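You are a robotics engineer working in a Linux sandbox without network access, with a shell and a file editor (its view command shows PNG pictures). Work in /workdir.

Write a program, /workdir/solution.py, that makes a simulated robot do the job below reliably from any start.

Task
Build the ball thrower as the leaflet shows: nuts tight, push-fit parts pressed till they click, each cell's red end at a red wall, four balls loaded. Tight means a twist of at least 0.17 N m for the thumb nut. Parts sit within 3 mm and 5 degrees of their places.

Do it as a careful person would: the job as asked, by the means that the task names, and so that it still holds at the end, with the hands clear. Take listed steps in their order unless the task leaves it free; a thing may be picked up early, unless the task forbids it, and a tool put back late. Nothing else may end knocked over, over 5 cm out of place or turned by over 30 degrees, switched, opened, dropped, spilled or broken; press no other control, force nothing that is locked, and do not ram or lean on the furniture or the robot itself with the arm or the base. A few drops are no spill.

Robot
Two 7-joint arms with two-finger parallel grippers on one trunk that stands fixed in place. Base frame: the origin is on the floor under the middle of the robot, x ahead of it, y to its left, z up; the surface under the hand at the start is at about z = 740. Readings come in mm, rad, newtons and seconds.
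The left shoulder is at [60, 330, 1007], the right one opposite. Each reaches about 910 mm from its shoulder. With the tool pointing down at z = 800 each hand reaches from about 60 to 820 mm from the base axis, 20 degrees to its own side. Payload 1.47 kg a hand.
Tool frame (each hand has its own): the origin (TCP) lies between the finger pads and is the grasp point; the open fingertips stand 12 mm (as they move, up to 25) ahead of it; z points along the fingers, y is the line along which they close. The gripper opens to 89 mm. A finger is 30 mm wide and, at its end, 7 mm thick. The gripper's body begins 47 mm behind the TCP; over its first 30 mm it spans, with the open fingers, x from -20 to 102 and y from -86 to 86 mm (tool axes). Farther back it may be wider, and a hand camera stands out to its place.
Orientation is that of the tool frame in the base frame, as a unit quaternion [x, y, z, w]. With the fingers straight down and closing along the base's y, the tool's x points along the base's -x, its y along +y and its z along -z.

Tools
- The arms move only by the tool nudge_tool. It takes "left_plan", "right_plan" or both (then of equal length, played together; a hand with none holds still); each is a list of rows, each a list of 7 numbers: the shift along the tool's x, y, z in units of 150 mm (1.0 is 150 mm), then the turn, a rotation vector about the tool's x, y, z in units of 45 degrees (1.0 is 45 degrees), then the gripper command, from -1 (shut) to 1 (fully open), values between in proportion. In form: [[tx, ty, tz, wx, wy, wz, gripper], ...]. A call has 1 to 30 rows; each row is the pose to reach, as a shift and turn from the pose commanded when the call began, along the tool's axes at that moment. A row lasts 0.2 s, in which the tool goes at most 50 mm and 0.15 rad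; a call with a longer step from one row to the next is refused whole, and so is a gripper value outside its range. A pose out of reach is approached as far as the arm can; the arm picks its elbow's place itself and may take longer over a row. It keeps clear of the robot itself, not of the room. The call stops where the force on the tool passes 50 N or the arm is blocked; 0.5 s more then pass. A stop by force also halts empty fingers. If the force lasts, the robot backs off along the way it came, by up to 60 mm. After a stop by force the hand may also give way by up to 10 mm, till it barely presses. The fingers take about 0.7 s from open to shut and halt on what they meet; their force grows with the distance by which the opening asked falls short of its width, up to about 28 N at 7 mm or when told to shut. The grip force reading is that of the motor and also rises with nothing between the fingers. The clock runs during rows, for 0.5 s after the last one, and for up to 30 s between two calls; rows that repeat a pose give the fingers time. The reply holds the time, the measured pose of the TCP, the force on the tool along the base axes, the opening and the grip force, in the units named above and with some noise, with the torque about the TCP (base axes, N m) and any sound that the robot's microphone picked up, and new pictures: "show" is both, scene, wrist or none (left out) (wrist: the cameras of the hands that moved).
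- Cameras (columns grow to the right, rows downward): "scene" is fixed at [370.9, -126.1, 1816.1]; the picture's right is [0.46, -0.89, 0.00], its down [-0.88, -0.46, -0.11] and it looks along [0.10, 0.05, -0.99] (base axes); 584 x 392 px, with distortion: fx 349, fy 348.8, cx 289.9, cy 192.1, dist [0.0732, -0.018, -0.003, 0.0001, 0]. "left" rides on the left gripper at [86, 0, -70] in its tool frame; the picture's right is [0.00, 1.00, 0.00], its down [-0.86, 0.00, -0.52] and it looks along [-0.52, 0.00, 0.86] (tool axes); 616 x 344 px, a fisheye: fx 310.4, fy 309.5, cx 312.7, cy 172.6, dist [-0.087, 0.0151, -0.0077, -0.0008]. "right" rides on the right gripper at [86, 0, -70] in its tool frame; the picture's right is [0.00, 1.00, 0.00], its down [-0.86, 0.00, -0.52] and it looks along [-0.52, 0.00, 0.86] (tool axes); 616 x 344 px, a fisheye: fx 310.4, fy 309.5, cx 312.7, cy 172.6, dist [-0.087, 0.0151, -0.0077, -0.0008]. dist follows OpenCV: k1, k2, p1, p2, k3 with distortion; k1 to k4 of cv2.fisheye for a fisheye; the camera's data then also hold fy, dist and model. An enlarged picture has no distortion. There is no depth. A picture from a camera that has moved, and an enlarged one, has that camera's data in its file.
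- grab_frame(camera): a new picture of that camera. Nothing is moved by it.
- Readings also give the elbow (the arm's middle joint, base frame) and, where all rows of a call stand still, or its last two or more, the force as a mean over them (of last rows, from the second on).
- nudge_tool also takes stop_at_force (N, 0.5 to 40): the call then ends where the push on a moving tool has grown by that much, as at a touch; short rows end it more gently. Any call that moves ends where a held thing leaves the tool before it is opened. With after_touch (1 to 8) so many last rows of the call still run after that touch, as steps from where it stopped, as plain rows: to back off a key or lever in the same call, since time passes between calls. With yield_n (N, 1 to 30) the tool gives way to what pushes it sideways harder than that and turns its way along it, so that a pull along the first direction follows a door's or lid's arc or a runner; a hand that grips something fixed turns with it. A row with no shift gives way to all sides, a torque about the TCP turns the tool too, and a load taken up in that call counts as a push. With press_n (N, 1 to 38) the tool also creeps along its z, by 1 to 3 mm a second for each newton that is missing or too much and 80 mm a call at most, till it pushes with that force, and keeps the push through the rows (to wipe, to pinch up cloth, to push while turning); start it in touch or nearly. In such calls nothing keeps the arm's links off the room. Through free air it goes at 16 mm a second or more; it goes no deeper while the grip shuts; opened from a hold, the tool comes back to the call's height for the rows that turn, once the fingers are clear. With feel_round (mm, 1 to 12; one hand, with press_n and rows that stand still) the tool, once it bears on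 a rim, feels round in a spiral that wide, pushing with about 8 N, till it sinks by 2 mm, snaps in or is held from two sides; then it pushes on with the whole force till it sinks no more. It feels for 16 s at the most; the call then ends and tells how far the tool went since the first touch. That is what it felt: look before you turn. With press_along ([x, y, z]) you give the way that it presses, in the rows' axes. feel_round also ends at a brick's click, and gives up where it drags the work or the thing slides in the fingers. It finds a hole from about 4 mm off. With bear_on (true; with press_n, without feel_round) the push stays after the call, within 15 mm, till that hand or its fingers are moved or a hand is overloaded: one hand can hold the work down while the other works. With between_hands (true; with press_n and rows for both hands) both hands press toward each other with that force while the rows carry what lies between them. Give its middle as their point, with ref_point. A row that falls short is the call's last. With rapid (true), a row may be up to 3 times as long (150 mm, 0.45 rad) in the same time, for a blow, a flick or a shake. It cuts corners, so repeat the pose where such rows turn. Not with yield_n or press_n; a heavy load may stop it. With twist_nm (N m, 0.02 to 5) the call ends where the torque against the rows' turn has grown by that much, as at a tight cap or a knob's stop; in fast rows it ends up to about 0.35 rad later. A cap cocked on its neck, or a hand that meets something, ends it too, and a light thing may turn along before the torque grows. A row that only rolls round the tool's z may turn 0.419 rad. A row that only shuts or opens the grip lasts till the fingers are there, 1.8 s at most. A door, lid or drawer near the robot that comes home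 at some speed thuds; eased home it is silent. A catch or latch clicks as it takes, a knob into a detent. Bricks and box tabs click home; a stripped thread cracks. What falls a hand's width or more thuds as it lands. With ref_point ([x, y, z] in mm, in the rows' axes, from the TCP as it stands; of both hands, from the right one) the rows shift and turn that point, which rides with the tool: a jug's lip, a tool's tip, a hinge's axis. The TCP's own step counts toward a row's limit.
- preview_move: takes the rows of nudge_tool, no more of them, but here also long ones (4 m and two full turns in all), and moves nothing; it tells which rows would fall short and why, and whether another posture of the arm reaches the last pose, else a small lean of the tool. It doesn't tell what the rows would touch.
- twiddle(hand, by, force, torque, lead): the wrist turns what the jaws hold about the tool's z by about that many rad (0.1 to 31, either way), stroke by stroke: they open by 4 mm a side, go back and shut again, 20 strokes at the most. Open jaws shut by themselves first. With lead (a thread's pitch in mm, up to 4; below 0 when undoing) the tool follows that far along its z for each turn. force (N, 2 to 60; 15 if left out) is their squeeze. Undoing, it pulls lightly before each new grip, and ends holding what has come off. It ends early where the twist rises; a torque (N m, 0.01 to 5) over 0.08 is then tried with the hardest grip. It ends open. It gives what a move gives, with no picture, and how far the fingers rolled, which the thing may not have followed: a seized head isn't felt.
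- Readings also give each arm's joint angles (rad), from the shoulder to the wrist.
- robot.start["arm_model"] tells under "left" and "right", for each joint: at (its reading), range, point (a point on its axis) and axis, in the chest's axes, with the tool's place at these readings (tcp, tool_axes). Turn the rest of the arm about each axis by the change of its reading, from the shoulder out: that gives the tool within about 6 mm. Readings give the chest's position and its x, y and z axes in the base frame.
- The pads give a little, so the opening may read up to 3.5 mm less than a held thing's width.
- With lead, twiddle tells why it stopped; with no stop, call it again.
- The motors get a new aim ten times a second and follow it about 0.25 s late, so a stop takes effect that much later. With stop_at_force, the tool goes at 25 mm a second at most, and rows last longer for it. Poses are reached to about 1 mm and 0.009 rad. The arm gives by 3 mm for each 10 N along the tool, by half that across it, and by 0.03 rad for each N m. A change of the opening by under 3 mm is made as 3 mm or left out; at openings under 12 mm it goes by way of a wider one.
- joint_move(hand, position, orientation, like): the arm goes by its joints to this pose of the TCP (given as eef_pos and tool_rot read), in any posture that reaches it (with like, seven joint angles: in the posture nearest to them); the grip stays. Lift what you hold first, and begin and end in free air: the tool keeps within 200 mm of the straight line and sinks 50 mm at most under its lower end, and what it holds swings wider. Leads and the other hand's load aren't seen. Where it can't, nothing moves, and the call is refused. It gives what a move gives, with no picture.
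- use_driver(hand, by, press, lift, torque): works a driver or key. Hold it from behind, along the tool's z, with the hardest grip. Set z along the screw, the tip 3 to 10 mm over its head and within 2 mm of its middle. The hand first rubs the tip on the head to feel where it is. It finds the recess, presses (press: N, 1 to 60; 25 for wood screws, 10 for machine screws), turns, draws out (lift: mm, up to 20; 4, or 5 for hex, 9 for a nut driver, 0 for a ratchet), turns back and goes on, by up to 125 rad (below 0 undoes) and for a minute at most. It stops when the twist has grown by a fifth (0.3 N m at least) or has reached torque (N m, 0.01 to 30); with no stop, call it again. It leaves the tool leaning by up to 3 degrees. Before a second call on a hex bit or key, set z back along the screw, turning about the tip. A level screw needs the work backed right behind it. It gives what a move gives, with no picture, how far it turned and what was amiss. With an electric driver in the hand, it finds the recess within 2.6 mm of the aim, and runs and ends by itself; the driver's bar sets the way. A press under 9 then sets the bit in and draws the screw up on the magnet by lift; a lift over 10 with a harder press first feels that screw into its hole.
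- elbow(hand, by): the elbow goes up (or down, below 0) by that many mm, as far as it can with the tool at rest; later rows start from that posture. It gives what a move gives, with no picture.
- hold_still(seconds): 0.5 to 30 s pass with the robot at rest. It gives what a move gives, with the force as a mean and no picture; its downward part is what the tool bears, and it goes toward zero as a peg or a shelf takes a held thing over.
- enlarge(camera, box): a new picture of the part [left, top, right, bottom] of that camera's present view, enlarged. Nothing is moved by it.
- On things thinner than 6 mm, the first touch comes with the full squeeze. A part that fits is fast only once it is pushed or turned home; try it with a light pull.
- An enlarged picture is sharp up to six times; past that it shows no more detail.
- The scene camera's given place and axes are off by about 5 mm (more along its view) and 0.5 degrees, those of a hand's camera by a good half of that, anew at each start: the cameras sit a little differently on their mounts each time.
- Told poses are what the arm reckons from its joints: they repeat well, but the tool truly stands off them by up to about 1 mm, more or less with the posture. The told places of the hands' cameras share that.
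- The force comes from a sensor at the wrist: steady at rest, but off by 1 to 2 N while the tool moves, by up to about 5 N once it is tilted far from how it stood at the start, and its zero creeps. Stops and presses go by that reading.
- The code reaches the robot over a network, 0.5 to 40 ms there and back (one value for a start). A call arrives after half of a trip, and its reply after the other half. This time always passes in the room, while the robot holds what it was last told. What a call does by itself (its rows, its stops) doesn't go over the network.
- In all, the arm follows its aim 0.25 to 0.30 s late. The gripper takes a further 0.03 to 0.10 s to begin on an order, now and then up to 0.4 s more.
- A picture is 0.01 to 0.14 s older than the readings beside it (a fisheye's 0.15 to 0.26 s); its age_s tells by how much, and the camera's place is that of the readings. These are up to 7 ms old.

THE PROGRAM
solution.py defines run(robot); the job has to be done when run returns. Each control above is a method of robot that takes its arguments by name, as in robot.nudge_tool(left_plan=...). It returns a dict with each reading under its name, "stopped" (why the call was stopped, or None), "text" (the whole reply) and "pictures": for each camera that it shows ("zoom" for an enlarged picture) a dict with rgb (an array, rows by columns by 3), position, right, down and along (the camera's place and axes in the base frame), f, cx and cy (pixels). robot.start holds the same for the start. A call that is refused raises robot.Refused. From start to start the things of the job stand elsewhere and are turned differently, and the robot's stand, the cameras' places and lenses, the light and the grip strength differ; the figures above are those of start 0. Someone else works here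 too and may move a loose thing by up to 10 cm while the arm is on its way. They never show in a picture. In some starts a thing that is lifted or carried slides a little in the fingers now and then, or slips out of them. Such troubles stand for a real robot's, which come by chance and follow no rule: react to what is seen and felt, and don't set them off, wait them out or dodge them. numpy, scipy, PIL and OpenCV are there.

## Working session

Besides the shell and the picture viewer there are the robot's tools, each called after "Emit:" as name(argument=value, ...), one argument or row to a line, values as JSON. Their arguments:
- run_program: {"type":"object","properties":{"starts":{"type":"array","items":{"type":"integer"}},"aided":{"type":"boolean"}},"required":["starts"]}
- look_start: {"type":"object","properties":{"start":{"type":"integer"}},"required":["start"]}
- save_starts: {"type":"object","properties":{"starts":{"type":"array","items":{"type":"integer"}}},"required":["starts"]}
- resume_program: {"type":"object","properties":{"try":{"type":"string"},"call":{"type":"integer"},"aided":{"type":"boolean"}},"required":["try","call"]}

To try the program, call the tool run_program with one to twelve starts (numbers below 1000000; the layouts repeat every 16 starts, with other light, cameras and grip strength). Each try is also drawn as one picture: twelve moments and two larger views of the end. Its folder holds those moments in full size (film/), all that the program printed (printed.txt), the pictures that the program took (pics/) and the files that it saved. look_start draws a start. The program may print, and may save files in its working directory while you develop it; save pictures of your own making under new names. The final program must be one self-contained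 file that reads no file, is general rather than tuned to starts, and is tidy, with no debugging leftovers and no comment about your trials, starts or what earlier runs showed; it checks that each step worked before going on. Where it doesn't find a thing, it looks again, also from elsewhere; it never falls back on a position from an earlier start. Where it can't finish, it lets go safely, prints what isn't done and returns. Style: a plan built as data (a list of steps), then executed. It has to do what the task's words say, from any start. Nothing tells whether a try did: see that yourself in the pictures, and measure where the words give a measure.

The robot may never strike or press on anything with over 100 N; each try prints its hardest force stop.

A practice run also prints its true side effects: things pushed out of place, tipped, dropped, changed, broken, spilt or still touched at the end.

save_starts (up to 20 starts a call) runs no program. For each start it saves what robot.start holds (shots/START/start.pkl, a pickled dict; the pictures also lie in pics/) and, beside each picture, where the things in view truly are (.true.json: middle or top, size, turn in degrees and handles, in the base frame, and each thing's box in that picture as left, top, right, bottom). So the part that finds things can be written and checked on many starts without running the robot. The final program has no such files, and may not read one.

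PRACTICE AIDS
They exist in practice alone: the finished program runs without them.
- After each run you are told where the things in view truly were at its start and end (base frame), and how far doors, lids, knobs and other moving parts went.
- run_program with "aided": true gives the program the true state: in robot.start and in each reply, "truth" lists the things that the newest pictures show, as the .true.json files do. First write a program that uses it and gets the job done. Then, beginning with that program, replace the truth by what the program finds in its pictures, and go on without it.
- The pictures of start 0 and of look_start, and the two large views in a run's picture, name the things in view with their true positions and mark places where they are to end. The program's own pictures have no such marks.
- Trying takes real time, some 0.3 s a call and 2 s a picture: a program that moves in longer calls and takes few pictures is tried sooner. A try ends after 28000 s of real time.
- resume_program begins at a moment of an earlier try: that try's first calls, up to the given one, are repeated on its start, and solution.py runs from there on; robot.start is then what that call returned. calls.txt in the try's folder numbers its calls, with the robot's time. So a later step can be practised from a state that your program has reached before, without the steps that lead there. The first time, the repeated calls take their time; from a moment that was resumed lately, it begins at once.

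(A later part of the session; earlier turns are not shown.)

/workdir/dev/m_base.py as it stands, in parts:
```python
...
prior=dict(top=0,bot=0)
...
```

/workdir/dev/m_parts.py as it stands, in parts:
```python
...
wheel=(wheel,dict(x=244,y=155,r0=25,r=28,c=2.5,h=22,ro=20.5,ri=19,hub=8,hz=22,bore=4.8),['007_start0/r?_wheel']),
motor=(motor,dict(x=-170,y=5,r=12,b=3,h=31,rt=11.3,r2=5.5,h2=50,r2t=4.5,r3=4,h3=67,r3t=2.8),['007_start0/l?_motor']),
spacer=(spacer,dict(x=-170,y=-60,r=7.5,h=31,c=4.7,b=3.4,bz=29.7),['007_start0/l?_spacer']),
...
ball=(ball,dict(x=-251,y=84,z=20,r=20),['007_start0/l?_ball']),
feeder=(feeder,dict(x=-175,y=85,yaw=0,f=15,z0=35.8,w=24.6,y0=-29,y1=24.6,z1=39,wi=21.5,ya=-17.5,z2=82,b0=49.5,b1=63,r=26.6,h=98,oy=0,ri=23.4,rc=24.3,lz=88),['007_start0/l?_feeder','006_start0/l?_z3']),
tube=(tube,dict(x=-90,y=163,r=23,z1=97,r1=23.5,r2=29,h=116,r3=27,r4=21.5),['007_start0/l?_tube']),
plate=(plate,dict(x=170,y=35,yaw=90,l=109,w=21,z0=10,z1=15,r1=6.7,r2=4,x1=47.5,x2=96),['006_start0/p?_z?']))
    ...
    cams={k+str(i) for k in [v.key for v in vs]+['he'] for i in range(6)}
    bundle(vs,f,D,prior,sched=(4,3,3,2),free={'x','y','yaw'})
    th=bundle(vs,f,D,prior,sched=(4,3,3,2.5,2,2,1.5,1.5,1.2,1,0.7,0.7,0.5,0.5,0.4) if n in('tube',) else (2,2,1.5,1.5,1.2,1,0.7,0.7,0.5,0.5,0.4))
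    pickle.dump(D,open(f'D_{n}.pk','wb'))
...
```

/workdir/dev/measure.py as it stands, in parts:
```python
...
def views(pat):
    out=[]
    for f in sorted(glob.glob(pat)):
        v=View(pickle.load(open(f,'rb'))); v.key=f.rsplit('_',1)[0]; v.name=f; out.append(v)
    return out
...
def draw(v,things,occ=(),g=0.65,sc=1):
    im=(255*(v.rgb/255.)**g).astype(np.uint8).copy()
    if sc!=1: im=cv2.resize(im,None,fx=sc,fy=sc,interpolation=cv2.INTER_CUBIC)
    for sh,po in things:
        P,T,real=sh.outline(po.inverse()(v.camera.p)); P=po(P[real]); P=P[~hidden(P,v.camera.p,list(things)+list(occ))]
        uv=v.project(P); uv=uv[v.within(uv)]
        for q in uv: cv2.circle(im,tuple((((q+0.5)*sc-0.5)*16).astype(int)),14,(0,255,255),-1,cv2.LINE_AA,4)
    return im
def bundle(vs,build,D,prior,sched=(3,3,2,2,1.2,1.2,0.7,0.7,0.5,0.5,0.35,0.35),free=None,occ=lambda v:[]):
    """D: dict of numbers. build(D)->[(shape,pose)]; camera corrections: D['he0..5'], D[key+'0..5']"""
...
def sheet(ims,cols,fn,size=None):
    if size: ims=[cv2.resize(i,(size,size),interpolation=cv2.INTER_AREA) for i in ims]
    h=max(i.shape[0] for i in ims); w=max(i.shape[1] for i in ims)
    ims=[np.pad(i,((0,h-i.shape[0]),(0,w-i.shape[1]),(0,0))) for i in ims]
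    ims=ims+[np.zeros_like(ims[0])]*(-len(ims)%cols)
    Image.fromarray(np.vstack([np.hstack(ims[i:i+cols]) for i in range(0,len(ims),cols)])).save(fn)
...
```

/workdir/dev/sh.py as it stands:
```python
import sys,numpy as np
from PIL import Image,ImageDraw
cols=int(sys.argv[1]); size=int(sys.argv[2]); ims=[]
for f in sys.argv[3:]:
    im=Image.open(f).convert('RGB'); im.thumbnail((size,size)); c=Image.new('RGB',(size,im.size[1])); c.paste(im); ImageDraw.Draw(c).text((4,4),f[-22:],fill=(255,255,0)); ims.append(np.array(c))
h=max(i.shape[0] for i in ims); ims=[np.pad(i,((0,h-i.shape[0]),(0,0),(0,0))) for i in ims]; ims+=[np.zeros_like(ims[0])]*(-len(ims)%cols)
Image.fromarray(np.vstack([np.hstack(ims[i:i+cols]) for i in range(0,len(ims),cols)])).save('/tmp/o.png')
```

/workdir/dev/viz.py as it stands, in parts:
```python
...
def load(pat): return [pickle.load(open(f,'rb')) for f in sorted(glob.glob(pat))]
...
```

```bash
cd /workdir/dev && cp /tmp/m.png /tmp/m1.png; time python3 m_parts.py servo board knob cell wheel; cat /workdir/shots/0/pics/000_left.true.json | head -c 3500; cat /workdir/shots/0/pics/000_right.true.json | python3 -c "
import json,sys
for t in json.load(sys.stdin)['things']: print(t)"
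```

```text
== servo 5
rms 0.3526195621874328 w 0.4364068475612684
x=245.32, y=-55.04, yaw=0.46
rms 0.04950800756065398 w 0.6045397006295679
x=245.10, y=-54.66, yaw=-0.01, l=11.50, w=6.00, h=21.80, tl=15.96, t0=15.81, t1=17.58, r=5.77, h2=26.00, ox=-5.49, r2=3.52, h3=30.52, al=18.40, aw=2.33, a0=29.11
== board 5
rms 0.3374733804775561 w 0.4660402797932177
x=255.26, y=15.09, yaw=0.03
rms 0.06204046352623726 w 0.4593133928409369
x=255.24, y=15.29, yaw=-0.07, l=23.03, w=15.01, p0=8.70, p1=9.90, l1=19.08, l2=21.50, hi=11.69, ho=14.49, f0=-22.19, fp=3.21, ft=1.43, fw=14.02, fz=23.63, px=9.98, pw=6.46, pz=17.65, sr=3.02, sz=30.28, st=2.00
== knob 5
rms 0.2983579159920315 w 0.5233588836073518
x=255.22, y=76.75
rms 0.07183275247519591 w 0.33767165368602475
x=255.25, y=76.94, r=9.73, h=16.73, rt=8.70
== cell 5
rms 0.4028175949733068 w 0.38049536325074274
x=330.07, y=0.60, yaw=0.59
rms 0.0491498927230701 w 0.5962821561650001
x=329.88(±2.5), y=0.28, z=8.80(±0.3), yaw=-0.02, r=9.14, l=31.96(±2.5), l2=31.68(±2.5), b=21.09(±2.5), m=5.01
== wheel 4
rms 0.3525306044358104 w 0.38224243331361246
x=244.89, y=154.61
rms 0.06618283946557887 w 0.3497328865226512
x=245.34, y=154.89(±0.3), r0=25.58, r=27.90, c=2.77, h=21.71, ro=20.73, ri=19.47, hub=7.99, hz=21.90, bore=5.43
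{"time_s": 0.0, "things": [{"name": "thrower base", "centre": [514.0, -47.0, 781.0], "size": [240.0, 170.0, 65.0], "yaw": -88.0, "tilt": 0, "foot_top_z": [748.0, 813.0], "box": [122, 112, 273, 222]}, {"name": "clamp plate", "centre": [554.0, -216.0, 760.0], "size": [218.0, 42.0, 5.0], "yaw": 2.0, "tilt": 0, "foot_top_z": [758.0, 763.0], "box": [96, 131, 148, 233]}, {"name": "motor", "centre": [514.0, 123.0, 781.0], "size": [24.0, 24.0, 67.0], "yaw": -88.0, "tilt": 0, "foot_top_z": [748.0, 815.0], "box": [291, 158, 308, 193]}, {"name": "spacer", "centre": [449.0, 121.0, 764.0], "size": [15.0, 15.0, 31.0], "yaw": -88.0, "tilt": 0, "foot_top_z": [748.0, 779.0], "box": [293, 121, 304, 140]}, {"name": "motor", "centre": [512.0, 183.0, 781.0], "size": [24.0, 24.0, 67.0], "yaw": -88.0, "tilt": 0, "foot_top_z": [748.0, 815.0], "box": [333, 158, 350, 191]}, {"name": "spacer", "centre": [447.0, 176.0, 764.0], "size": [15.0, 15.0, 31.0], "yaw": -88.0, "tilt": 0, "foot_top_z": [748.0, 779.0], "box": [333, 120, 344, 140]}, {"name": "practice ball", "centre": [589.0, 276.0, 768.0], "size": [40.0, 40.0, 40.0], "yaw": -88.0, "tilt": 0, "foot_top_z": [748.0, 788.0], "box": [381, 199, 406, 224]}, {"name": "practice ball", "centre": [591.0, 206.0, 768.0], "size": [40.0, 40.0, 40.0], "yaw": -88.0, "tilt": 0, "foot_top_z": [748.0, 788.0], "box": [340, 201, 364, 225]}, {"name": "practice ball", "centre": [659.0, 278.0, 768.0], "size": [40.0, 40.0, 40.0], "yaw": -88.0, "tilt": 0, "foot_top_z": [748.0, 788.0], "box": [378, 230, 399, 252]}, {"name": "practice ball", "centre": [661.0, 208.0, 768.0], "size": [40.0, 40.0, 40.0], "yaw": -88.0, "tilt": 0, "foot_top_z": [748.0, 788.0], "box": [338, 232, 362, 255]}, {"name": "thumb nut", "centre": [450.0, 242.0, 755.0], "size": [25.0, 25.0, 15.0], "yaw":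 -88.0, "tilt": 0, "foot_top_z": [748.0, 763.0], "box": [373, 121, 392, 140]}, {"name": "flywheel", "centre": [676.0, -287.0, 759.0], "size": [56.0, 56.0, 22.0], "yaw": -88.0, "tilt": 0, "foot_top_z": [748.0, 770.0], "box": [105, 219, 129, 246]}, {"name": "lithium cell", "centre": [469.0, -378.0, 757.0], "size": [65.0, 18.0, 18.0], "yaw": -88.0, "tilt": 0, "foot_top_z": [748.0, 766.0], "box": [51, 145, 71, 155]}, {"name": "thumb nut", "centre": [449.0, 302.0, 755.0], "size": [25.0, 25.0, 15.0], "yaw": -88.0, "tilt": 0, "foot_top_z": [748.0, 763.0], "box": [412, 121, 430, 140]}, {"name": "flywheel", "centre": [679.0, -377.0, 759.0], "size": [56.0, 56.0, 22.0], "yaw": -88.0, "tilt": 0, "foot_top_z": [748.0, 770.0], "box": [81, 217, 102, 243]}, {"name": "lithium cell", "centre": [524.0, -377.0, 757.0], "size": [65.0, 18.0, 18.0], "yaw": -88.0, "tilt": 0, "foot_top_z": [748.0, 766.0], "box": [58, 168, 79, 178]}]}{'name': 'thrower base', 'centre': [514.0, -47.0, 781.0], 'size': [240.0, 170.0, 65.0], 'yaw': -88.0, 'tilt': 0, 'foot_top_z': [748.0, 813.0], 'box': [335, 77, 499, 200]}
{'name': 'clamp plate', 'centre': [554.0, -216.0, 760.0], 'size': [218.0, 42.0, 5.0], 'yaw': 2.0, 'tilt': 0, 'foot_top_z': [758.0, 763.0], 'box': [280, 93, 317, 225]}
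{'name': 'motor', 'centre': [514.0, 123.0, 781.0], 'size': [24.0, 24.0, 67.0], 'yaw': -88.0, 'tilt': 0, 'foot_top_z': [748.0, 815.0], 'box': [498, 136, 524, 165]}
{'name': 'spacer', 'centre': [449.0, 121.0, 764.0], 'size': [15.0, 15.0, 31.0], 'yaw': -88.0, 'tilt': 0, 'foot_top_z': [748.0, 779.0], 'box': [507, 103, 524, 120]}
{'name': 'motor', 'centre': [512.0, 183.0, 781.0], 'size': [24.0, 24.0, 67.0], 'yaw': -88.0, 'tilt': 0, 'foot_top_z': [748.0, 815.0], 'box': [522, 137, 548, 164]}
{'name': 'spacer', 'centre': [447.0, 176.0, 764.0], 'size': [15.0, 15.0, 31.0], 'yaw': -88.0, 'tilt': 0, 'foot_top_z': [748.0, 779.0], 'box': [529, 106, 545, 122]}
{'name': 'practice ball', 'centre': [589.0, 276.0, 768.0], 'size': [40.0, 40.0, 40.0], 'yaw': -88.0, 'tilt': 0, 'foot_top_z': [748.0, 788.0], 'box': [541, 175, 557, 195]}
{'name': 'practice ball', 'centre': [591.0, 206.0, 768.0], 'size': [40.0, 40.0, 40.0], 'yaw': -88.0, 'tilt': 0, 'foot_top_z': [748.0, 788.0], 'box': [518, 176, 536, 198]}
{'name': 'practice ball', 'centre': [659.0, 278.0, 768.0], 'size': [40.0, 40.0, 40.0], 'yaw': -88.0, 'tilt': 0, 'foot_top_z': [748.0, 788.0], 'box': [530, 202, 547, 223]}
{'name': 'practice ball', 'centre': [661.0, 208.0, 768.0], 'size': [40.0, 40.0, 40.0], 'yaw': -88.0, 'tilt': 0, 'foot_top_z': [748.0, 788.0]}
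{'name': 'thumb nut', 'centre': [450.0, 242.0, 755.0], 'size': [25.0, 25.0, 15.0], 'yaw': -88.0, 'tilt': 0, 'foot_top_z': [748.0, 763.0], 'box': [550, 109, 563, 127]}
{'name': 'flywheel', 'centre': [676.0, -287.0, 759.0], 'size': [56.0, 56.0, 22.0], 'yaw': -88.0, 'tilt': 0, 'foot_top_z': [748.0, 770.0], 'box': [242, 213, 278, 244]}
{'name': 'lithium cell', 'centre': [469.0, -378.0, 757.0], 'size': [65.0, 18.0, 18.0], 'yaw': -88.0, 'tilt': 0, 'foot_top_z': [748.0, 766.0], 'box': [165, 105, 209, 123]}
{'name': 'thumb nut', 'centre': [449.0, 302.0, 755.0], 'size': [25.0, 25.0, 15.0], 'yaw': -88.0, 'tilt': 0, 'foot_top_z': [748.0, 763.0], 'box': [566, 112, 578, 129]}
{'name': 'flywheel', 'centre': [679.0, -377.0, 759.0], 'size': [56.0, 56.0, 22.0], 'yaw': -88.0, 'tilt': 0, 'foot_top_z': [748.0, 770.0], 'box': [194, 213, 228, 244]}
{'name': 'lithium cell', 'centre': [524.0, -377.0, 757.0], 'size': [65.0, 18.0, 18.0], 'yaw': -88.0, 'tilt': 0, 'foot_top_z': [748.0, 766.0], 'box': [173, 141, 215, 156]}
real	0m7.847s
user	0m8.147s
sys	0m0.116s
```

View /tmp/m1.png

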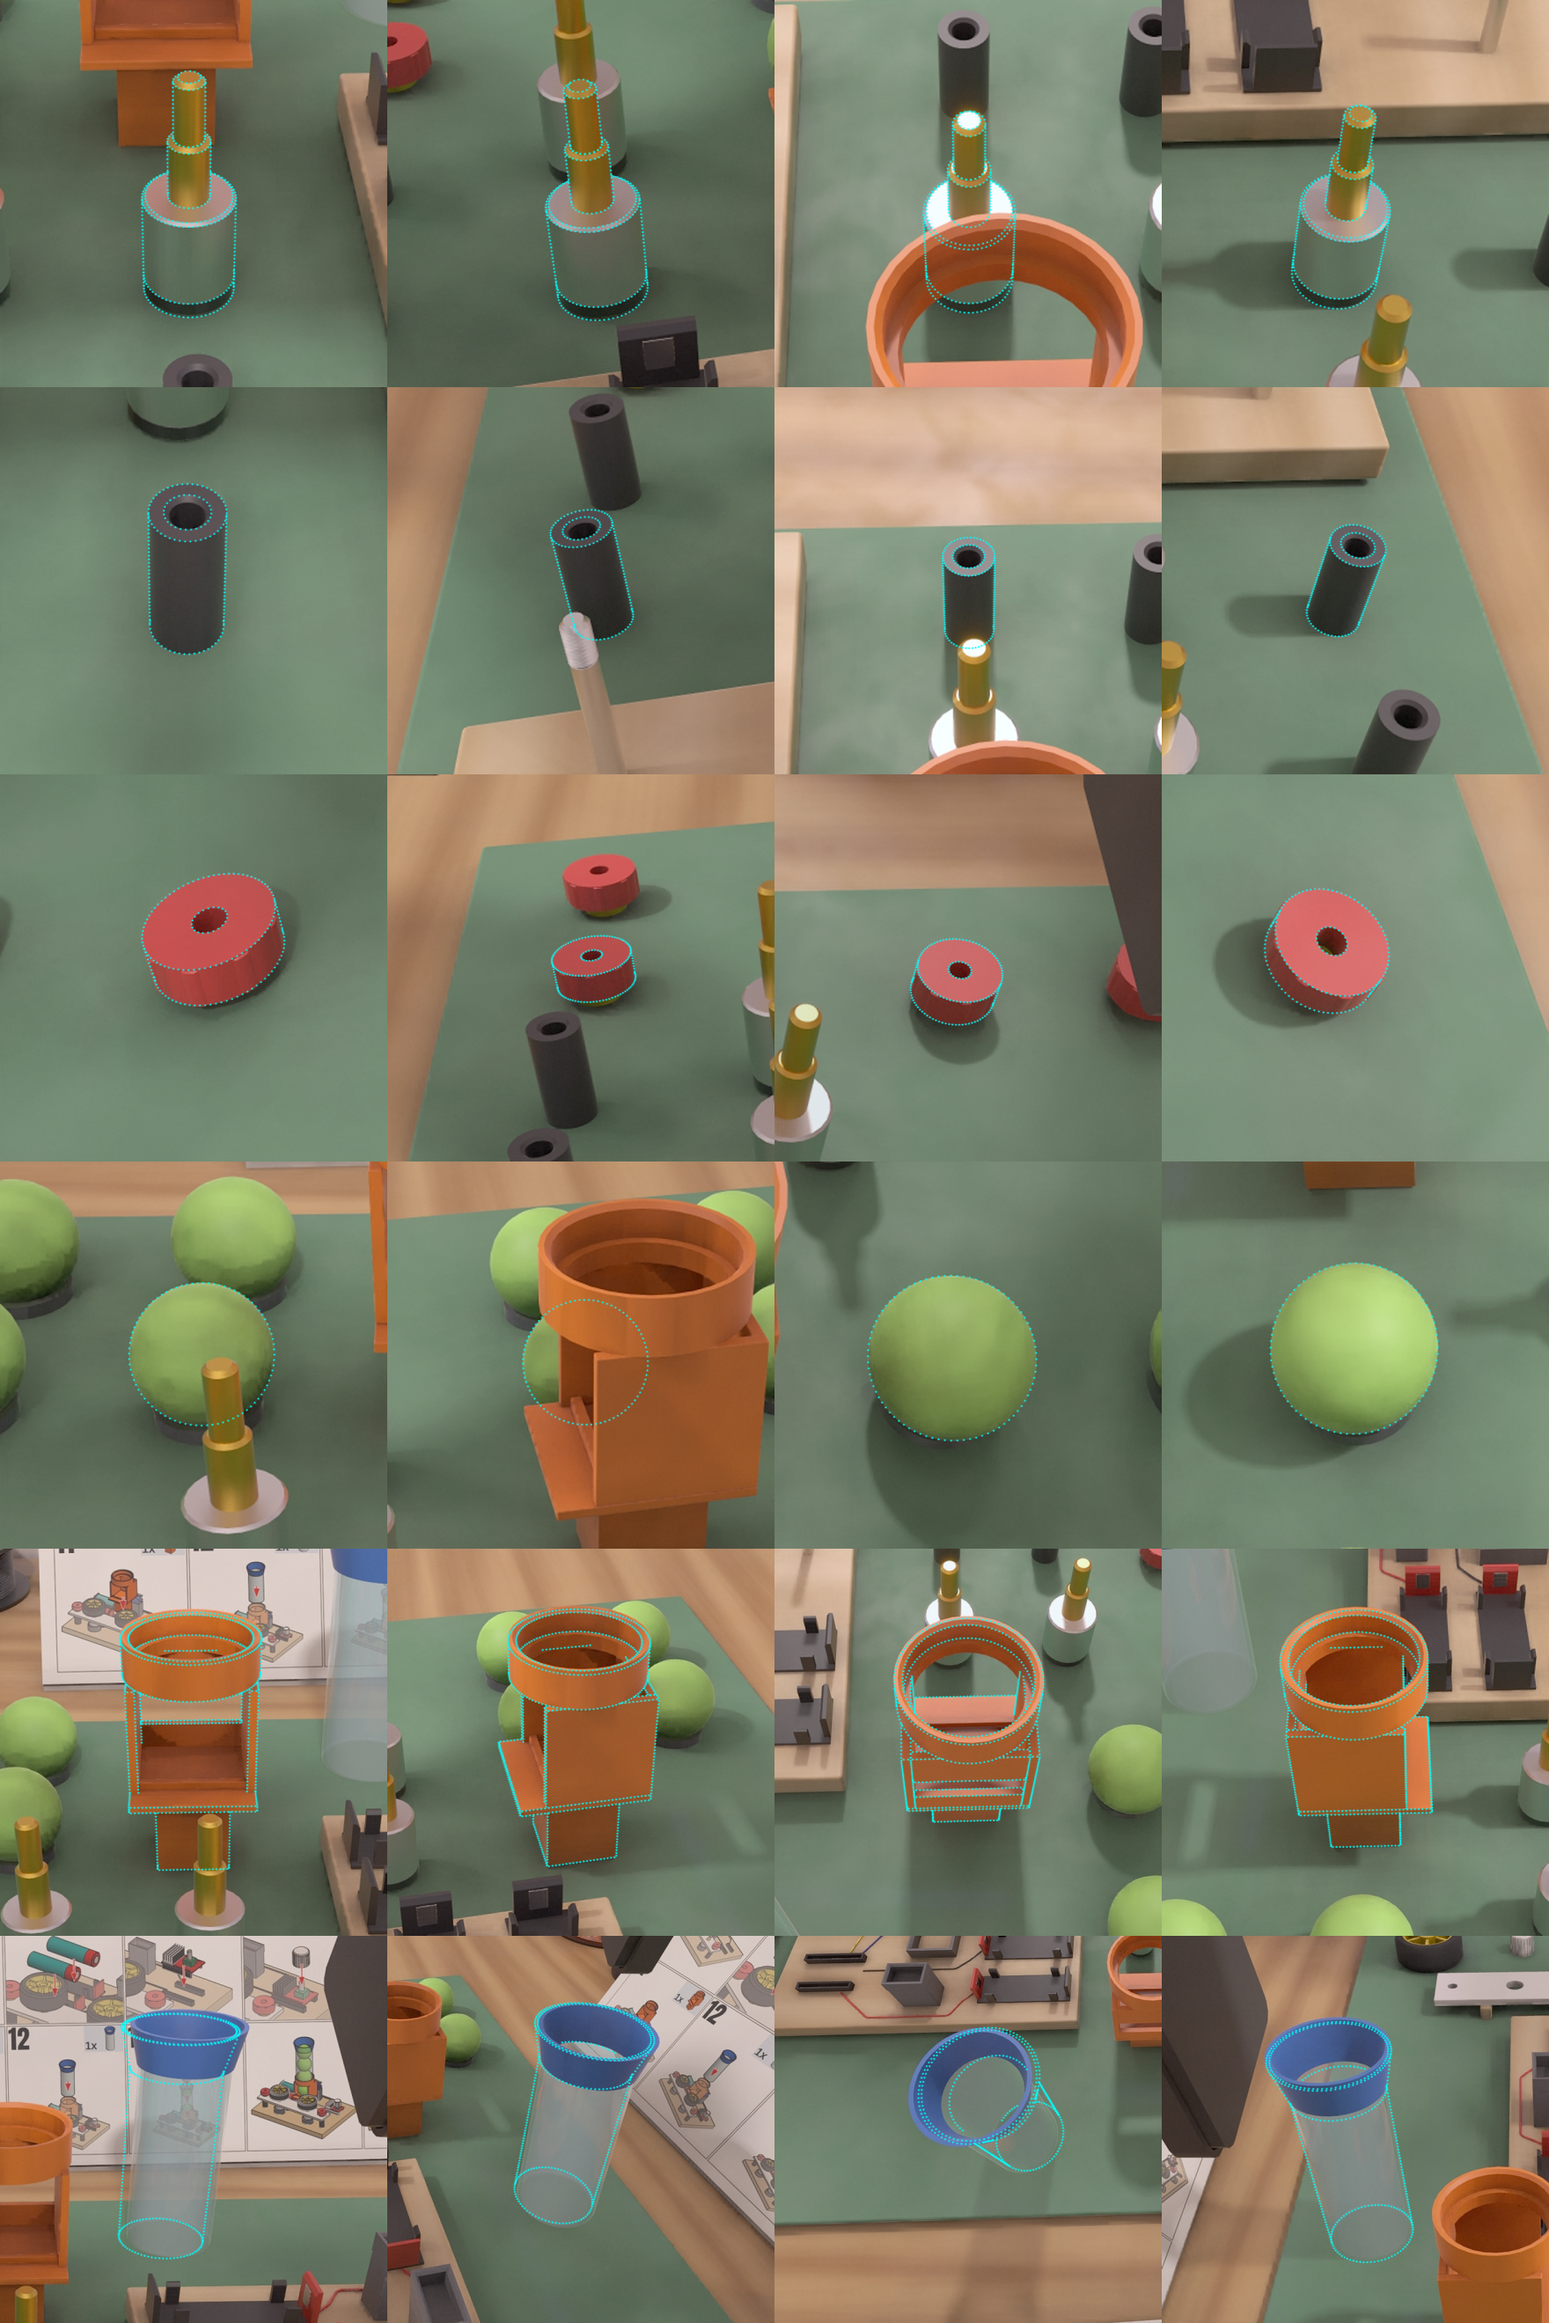

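```bash
cd /workdir && ls runs/ runs/010_start0 | head -80; python3 dev/sh.py 2 700 shots/0/pics/000_scene.png shots/0/pics/000_left.png shots/0/pics/000_right.png shots/13/pics/000_right.png
```

```text
runs/:
002_start0
003_start0
004_start0
005_start0
006_start0
007_start0
008_start0
009_start0
010_start0

runs/010_start0:
calls.txt
film
film.png
pics
printed.txt
s00a.pk
s00a.png
s00b.pk
s00b.png
s00c.pk
s00c.png
s00d.pk
s00d.png
s01a.pk
s01a.png
s01b.pk
s01b.png
s01c.pk
s01c.png
s01d.pk
s01d.png
s02a.pk
s02a.png
s02b.pk
s02b.png
s02c.pk
s02c.png
s02d.pk
s02d.png
s03a.pk
s03a.png
s03b.pk
s03b.png
s03c.pk
s03c.png
s03d.pk
s03d.png
s04a.pk
s04a.png
s04b.pk
s04b.png
s04c.pk
s04c.png
s04d.pk
s04d.png
s05a.pk
s05a.png
s05b.pk
s05b.png
s05d.pk
s05d.png
s06a.pk
s06a.png
s06b.pk
s06b.png
s06d.pk
s06d.png
solution.py
state00.pk
state01.pk
state02.pk
state03.pk
state04.pk
state05.pk
state06.pk
state07.pk
```

View /tmp/o.png

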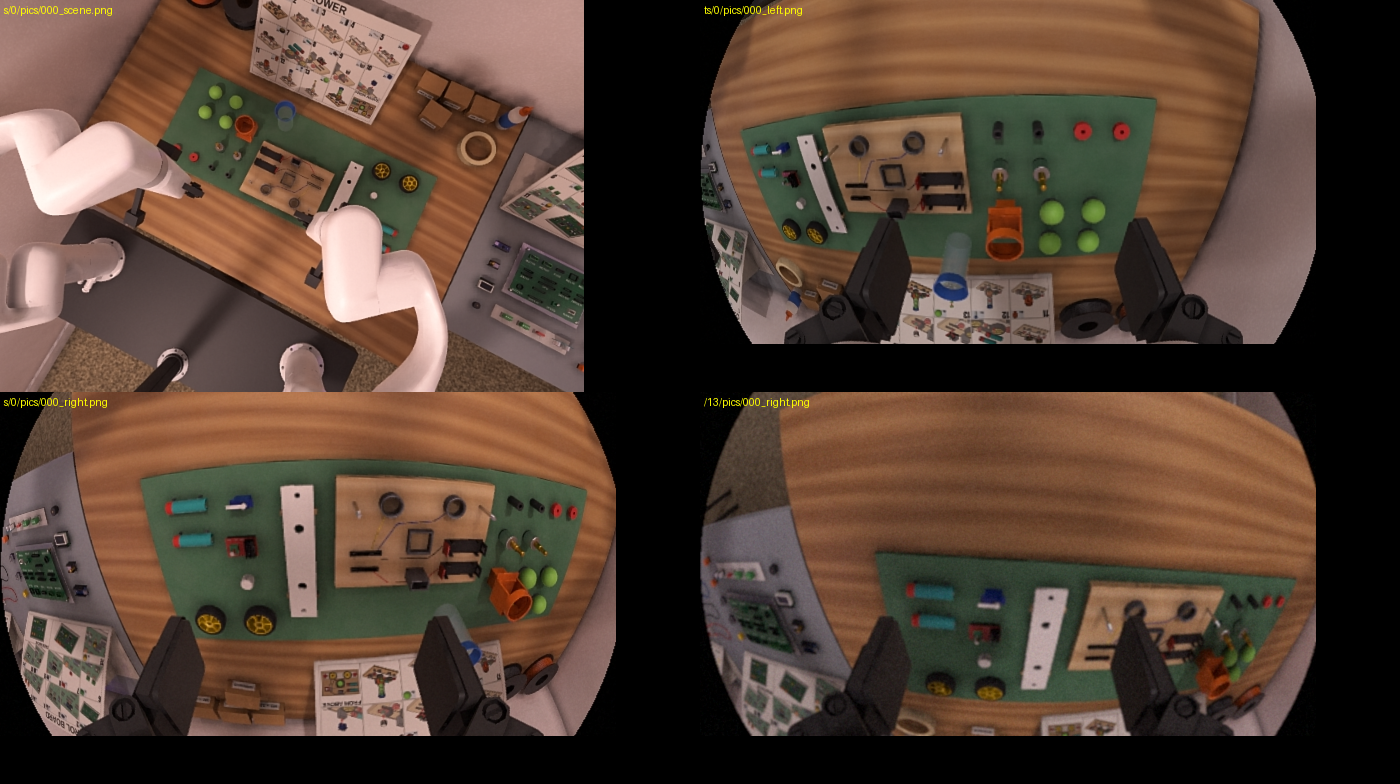

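```bash
cd /workdir/dev && python3 - <<'E'
s=open('m_parts.py').read()
s=s.replace("dict(x=-90,y=163,r=23,z1=97,r1=23.5,r2=29,h=116,r3=27,r4=21.5)","dict(x=-85,y=165,r=23.5,z1=99,r1=24.4,r2=29,h=119.5,r3=27,r4=21.5)")
s=s.replace("bundle(vs,f,D,prior,sched=(4,3,3,2),free={'x','y','yaw'})","bundle(vs,f,D,prior,sched=(2,2,1.5,1.5),free={'x','y','yaw'})").replace("if n in('tube',) else","if n in() else")
open('m_parts.py','w').write(s)
E
python3 m_parts.py tube plate; cd ..; python3 - <<'E'
import json
for c in ('scene','left','right'):
  for t in json.load(open(f'/workdir/shots/0/pics/000_{c}.true.json'))['things']:
    if c=='scene' or t['name'] in ('x',): print(t['name'],t['centre'],t['size'],t.get('foot_top_z'))
E
```

```text
== tube 5
rms 0.2573840525318738 w 0.4520438527669309
x=-84.89, y=164.81
rms 0.04120778697682414 w 0.6722186177632187
x=-85.14, y=164.82, r=23.57, z1=99.33, r1=24.40, r2=28.92, h=119.35, r3=26.65, r4=21.09
== plate 12
rms 0.23797935808081566 w 0.5496500709411981
x=169.90, y=35.35, yaw=90.03
rms 0.052705155951247806 w 0.5928428675020894
x=169.86, y=35.58, yaw=90.04, l=109.13, w=21.01, z0=9.88(±0.5), z1=14.25(±0.5), r1=6.79, r2=3.80, x1=47.56, x2=96.18
thrower base [514.0, -47.0, 781.0] [240.0, 170.0, 65.0] [748.0, 813.0]
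clamp plate [554.0, -216.0, 760.0] [218.0, 42.0, 5.0] [758.0, 763.0]
motor [514.0, 123.0, 781.0] [24.0, 24.0, 67.0] [748.0, 815.0]
spacer [449.0, 121.0, 764.0] [15.0, 15.0, 31.0] [748.0, 779.0]
motor [512.0, 183.0, 781.0] [24.0, 24.0, 67.0] [748.0, 815.0]
spacer [447.0, 176.0, 764.0] [15.0, 15.0, 31.0] [748.0, 779.0]
practice ball [589.0, 276.0, 768.0] [40.0, 40.0, 40.0] [748.0, 788.0]
practice ball [591.0, 206.0, 768.0] [40.0, 40.0, 40.0] [748.0, 788.0]
practice ball [659.0, 278.0, 768.0] [40.0, 40.0, 40.0] [748.0, 788.0]
practice ball [661.0, 208.0, 768.0] [40.0, 40.0, 40.0] [748.0, 788.0]
thumb nut [450.0, 242.0, 755.0] [25.0, 25.0, 15.0] [748.0, 763.0]
flywheel [676.0, -287.0, 759.0] [56.0, 56.0, 22.0] [748.0, 770.0]
lithium cell [469.0, -378.0, 757.0] [65.0, 18.0, 18.0] [748.0, 766.0]
thumb nut [449.0, 302.0, 755.0] [25.0, 25.0, 15.0] [748.0, 763.0]
flywheel [679.0, -377.0, 759.0] [56.0, 56.0, 22.0] [748.0, 770.0]
lithium cell [524.0, -377.0, 757.0] [65.0, 18.0, 18.0] [748.0, 766.0]
```

View /tmp/m.png

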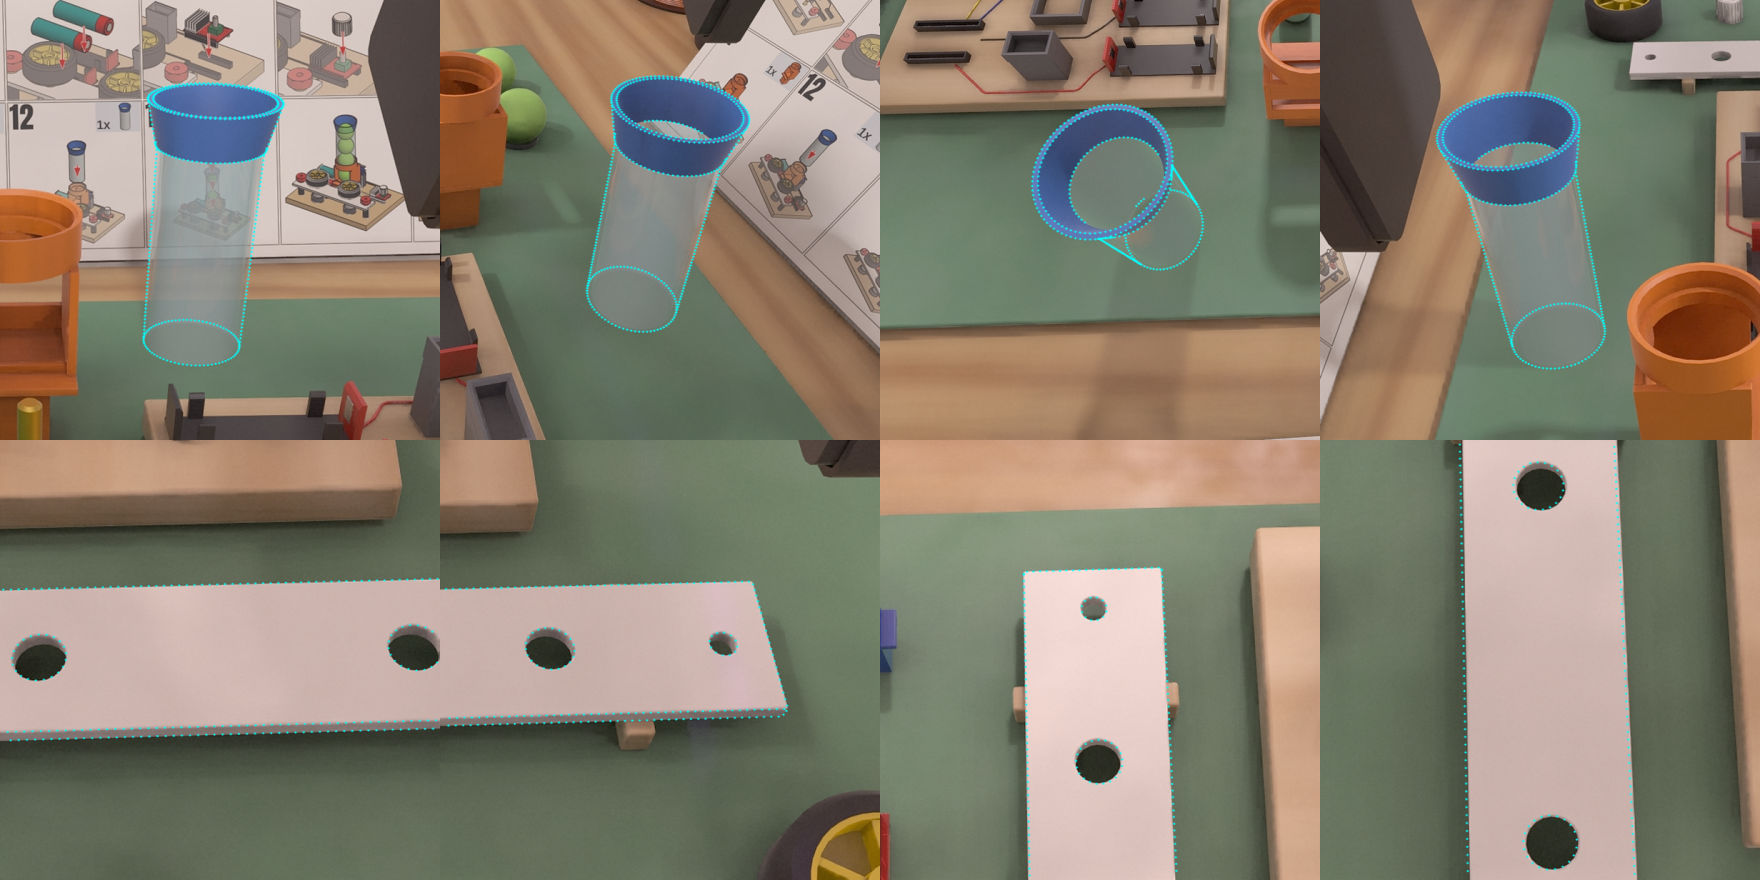

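```bash
cd /workdir/dev && python3 - <<'E'
s=open('m_parts.py').read()
s=s.replace("f=15,z0=35.8,w=24.6,y0=-29,y1=24.6,z1=39,wi=21.5,ya=-17.5,z2=82,b0=49.5,b1=63,r=26.6,h=98,oy=0,ri=23.4,rc=24.3,lz=88","f=15,z0=36.4,w=25,y0=-28,y1=24.8,z1=39,wi=21.6,ya=-18,z2=83.3,b0=50.1,b1=64,r=27,h=99.4,oy=0,ri=23.9,rc=25.4,lz=89.3")
s=s.replace("h2=50,r2t=4.5","h2=50.5,r2t=4.3")
open('m_parts.py','w').write(s)
E
python3 m_parts.py feeder motor; cat m_base2.py; cat m_base.py
```

```text
== feeder 10
rms 0.2323037549429989 w 0.5205373446046309
x=-175.11, y=85.01, yaw=0.35
rms 0.05099753986793083 w 0.5860146943971444
x=-175.19, y=85.01, yaw=-0.18, f=15.03, z0=36.42, w=24.98, y0=-28.07, y1=24.79, z1=38.90, wi=21.57, ya=-17.91, z2=83.27, b0=50.14, b1=63.91, r=26.93, h=99.31, oy=0.01, ri=23.91, rc=25.39, lz=89.21
== motor 5
rms 0.26844493675292735 w 0.3884450919497712
x=-170.30, y=4.95
rms 0.05374119462447228 w 0.49579838747716193
x=-170.39, y=5.01, r=12.15, b=4.68, h=30.83, rt=11.34, r2=5.46, h2=50.63, r2t=4.12, r3=4.03, h3=66.85, r3t=2.82
from m_base import *
D=pickle.load(open('D_base.pk','rb'))
for k in D:
    if k not in('x','y','z','yaw','top','bot') and not k.startswith(('he','/')): D[k]=D[k]/1.0052 if not k.endswith('z') else 18+(D[k]-18)/1.0052
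D.update(sx=96,y1=56,y2=16,cy=-50,px=0,h1x=78,h2x=78)
prior.update(sx=0,y1=0,y2=0,cy=0,px=0,h1x=0,h2x=0)
vs=views('/workdir/runs/005_start0/b?_z*.pkl')
th=bundle(vs,base,D,prior,sched=(1,0.7,0.7,0.5,0.5,0.35,0.35))
pickle.dump(D,open('/workdir/dev/D_base2.pk','wb'))
from measure import *
def base(D):
    d=A(D); s=Shape(2.5); t=d.top
    s.box(-d.L,d.L,-d.W,d.W,d.bot,t,0,'t')
    for sg in(-1,1):
        s.lathe([(d.cr,t),(d.cr,d.cz)],0,(sg*d.cx,d.cy),bore=d.cb).circle(d.cc,d.cz,(sg*d.cx,d.cy)).circle(d.cb,t,(sg*d.cx,d.cy))
        s.lathe([(d.sr,t),(d.sr,d.sz-1.2),(d.st,d.sz)],0,(sg*d.sx,d.cy),rims=(2,))
    s.pocket(-d.qx,d.qx,d.qy-d.qw,d.qy+d.qw,t,d.qz,3,0).rectangle(-d.qx+d.qc,d.qx-d.qc,d.qy-d.qw+d.qc,d.qy+d.qw-d.qc,d.qz).rectangle(-d.qx+d.qi,d.qx-d.qi,d.qy-d.qw+d.qi,d.qy+d.qw-d.qi,t)
    s.pocket(d.px-d.pl,d.px+d.pl,d.py-d.pw,d.py+d.pw,t,d.pz,2.5,0).rectangle(d.px-d.pl+d.pc,d.px+d.pl-d.pc,d.py-d.pw+d.pc,d.py+d.pw-d.pc,d.pz)
    s.box(d.h1x-d.h1l,d.h1x+d.h1l,d.h1y-d.hw,d.h1y+d.hw,t,d.hz,0).box(d.h2x-d.h2l,d.h2x+d.h2l,d.h2y-d.hw,d.h2y+d.hw,t,d.hz,0)
    for y in (d.y1,d.y2):
        s.box(d.f0,d.f1,y-d.fw,y+d.fw,t,d.fz,0,'tb').box(d.r0,d.r1,y-d.rw,y+d.rw,d.fz,d.rz,0,'ts').box(d.k0,d.k1,y-d.rw,y+d.rw,d.fz,d.rz,0,'ts')
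        for x in (d.c0,d.c1):
            for sg in (-1,1):
                a,b=sorted((y+sg*d.ci,y+sg*d.co)); s.box(x-d.cl,x+d.cl,a,b,d.fz,d.clz,0,'ts')
    return [(s.done(),Pose((d.x,d.y,d.z),turn(Z,d.yaw)))]
D=dict(x=514,y=-47,z=748,yaw=-88,top=18,bot=3,L=120,W=85,cr=16.2,cz=30,cx=48,cy=-50,cb=12.5,cc=13.8,sr=3,sz=65,st=1.8,sx=96,qx=18.3,qy=6.5,qw=18.3,qz=27,qc=2,qi=3,
 px=0,pl=14.2,py=61.5,pw=8.8,pz=52,pc=1.5,h1x=78,h1l=21,h1y=51,h2x=78,h2l=23.5,h2y=25,hw=2.9,hz=24,y1=56,y2=16,f0=-114,f1=-42,fw=11.7,fz=19.5,r0=-44.5,r1=-42,rw=9.3,rz=36.5,k0=-114,k1=-111.5,c0=-102,c1=-53,ci=9.5,co=11.5,cl=3,clz=31)
prior=dict(top=0,bot=0)
if __name__=='__main__':
    vs=views('/workdir/runs/005_start0/b?_z*.pkl')
    cams={k+str(i) for k in [v.key for v in vs]+['he'] for i in range(6)}
    bundle(vs,base,D,prior,sched=(5,4,3,3,2,2,1.5),free={'x','y','z','yaw'}|cams)
    th=bundle(vs,base,D,prior,sched=(1.5,1.2,1,0.7,0.7,0.5,0.5,0.35))
    pickle.dump(D,open('/workdir/dev/D_base.pk','wb'))
    sheet([draw(v,th)[::-1,::-1] for v in vs[6:12]],3,'/tmp/m.png')
```

View /tmp/m.png

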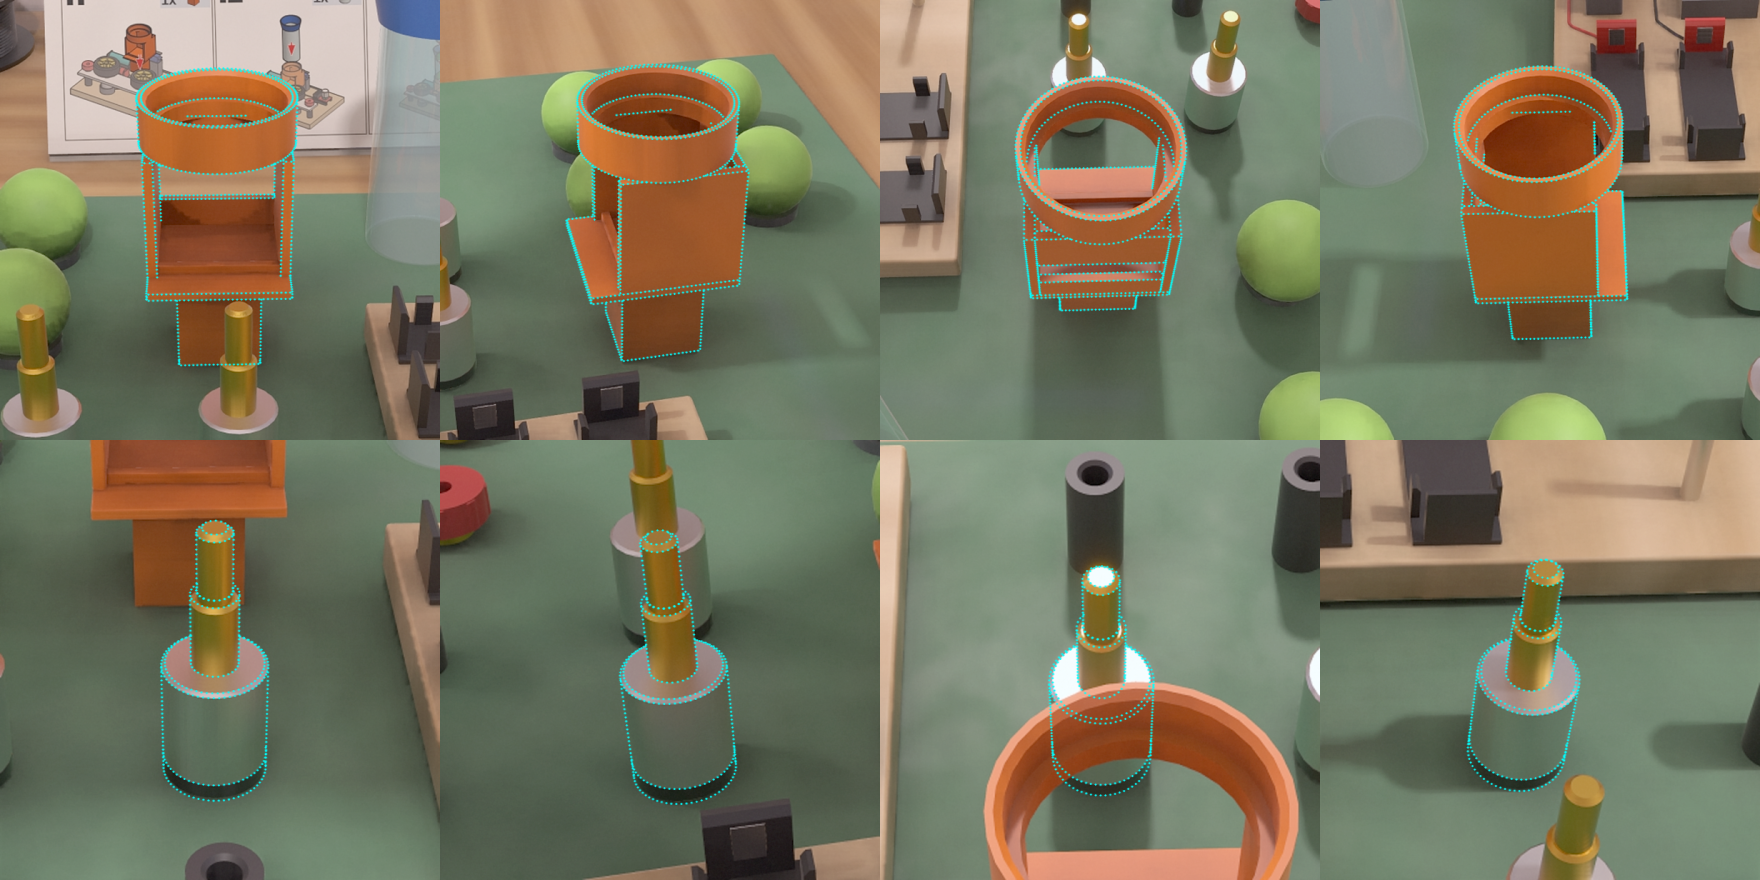

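```bash
cd /workdir/dev && head -c 600 ../runs/005_start0/calls.txt; cat > m_base3.py <<'E'
from m_base import *
D=pickle.load(open('D_base2.pk','rb'))
print({k:round(v,2) for k,v in D.items() if k.startswith('he')})
for i,h in enumerate([1.65,-0.39,1.13,0,0,0]): D['he%d'%i]=h; prior['he%d'%i]=0 if i<3 else 0.004
vs=views('/workdir/runs/005_start0/b?_z*.pkl')
cams={k+str(i) for k in [v.key for v in vs]+['he'] for i in range(6)}
bundle(vs,base,D,prior,sched=(2,1.5,1),free={'x','y','z','yaw'}|cams)
th=bundle(vs,base,D,prior,sched=(1,0.7,0.7,0.5,0.5,0.35,0.35))
sheet([draw(v,th)[::-1,::-1] for v in vs[6:12]],3,'/tmp/m.png')
E
python3 m_base3.py
```

```text
1 1.8 s nudge_tool
2 2.6 s nudge_tool
3 2.6 s grab_frame
4 2.7 s enlarge
5 2.9 s enlarge
6 3.1 s enlarge
7 3.3 s enlarge
8 3.5 s enlarge
9 3.7 s enlarge
10 5.3 s nudge_tool
11 6.1 s nudge_tool
12 6.1 s grab_frame
13 6.2 s enlarge
14 6.4 s enlarge
15 6.6 s enlarge
16 6.9 s enlarge
17 7.1 s enlarge
18 7.3 s enlarge
19 8.6 s nudge_tool
20 9.4 s nudge_tool
21 9.4 s grab_frame
22 9.5 s enlarge
23 9.7 s enlarge
24 9.9 s enlarge
25 10.2 s enlarge
26 10.4 s enlarge
27 10.6 s enlarge
28 14.2 s nudge_tool
29 15.0 s nudge_tool
30 15.0 s grab_frame
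31 15.1 s enlarge
32 15.3 s enlarge
33 15.5 s enlarge
34 {'he0': np.float64(1.31), 'he1': np.float64(-0.6), 'he2': np.float64(0.71), 'he3': np.float64(-0.0), 'he4': np.float64(0.0), 'he5': np.float64(0.0)}
rms 0.11373834556640278 w 0.6201819202236019
x=513.82, y=-47.20, z=747.82, yaw=-88.40
rms 0.05278836003114282 w 0.4293174859866231
x=513.69, y=-47.23, z=748.18(±0.3), yaw=-88.39, L=119.09, W=84.37, cr=15.94, cz=29.19, cx=47.42, cy=-49.92, cb=12.58, cc=13.70, sr=2.79, sz=65.04, st=1.98, sx=95.83, qx=18.42, qy=6.02, qw=18.42, qz=26.58, qc=2.58, qi=3.19, px=0.02, pl=14.39, py=61.41, pw=8.91, pz=51.82, pc=1.39, h1x=77.87, h1l=20.65, h1y=51.09, h2x=77.87, h2l=23.13, h2y=24.74, hw=2.98, hz=23.86, y1=55.90, y2=15.96, f0=-113.75, f1=-41.95, fw=11.96, fz=19.54, r0=-44.58, r1=-41.81, rw=9.02, rz=36.80, k0=-113.91, k1=-110.91, c0=-101.83, c1=-53.90, ci=9.57, co=12.00, cl=3.01, clz=30.77
```

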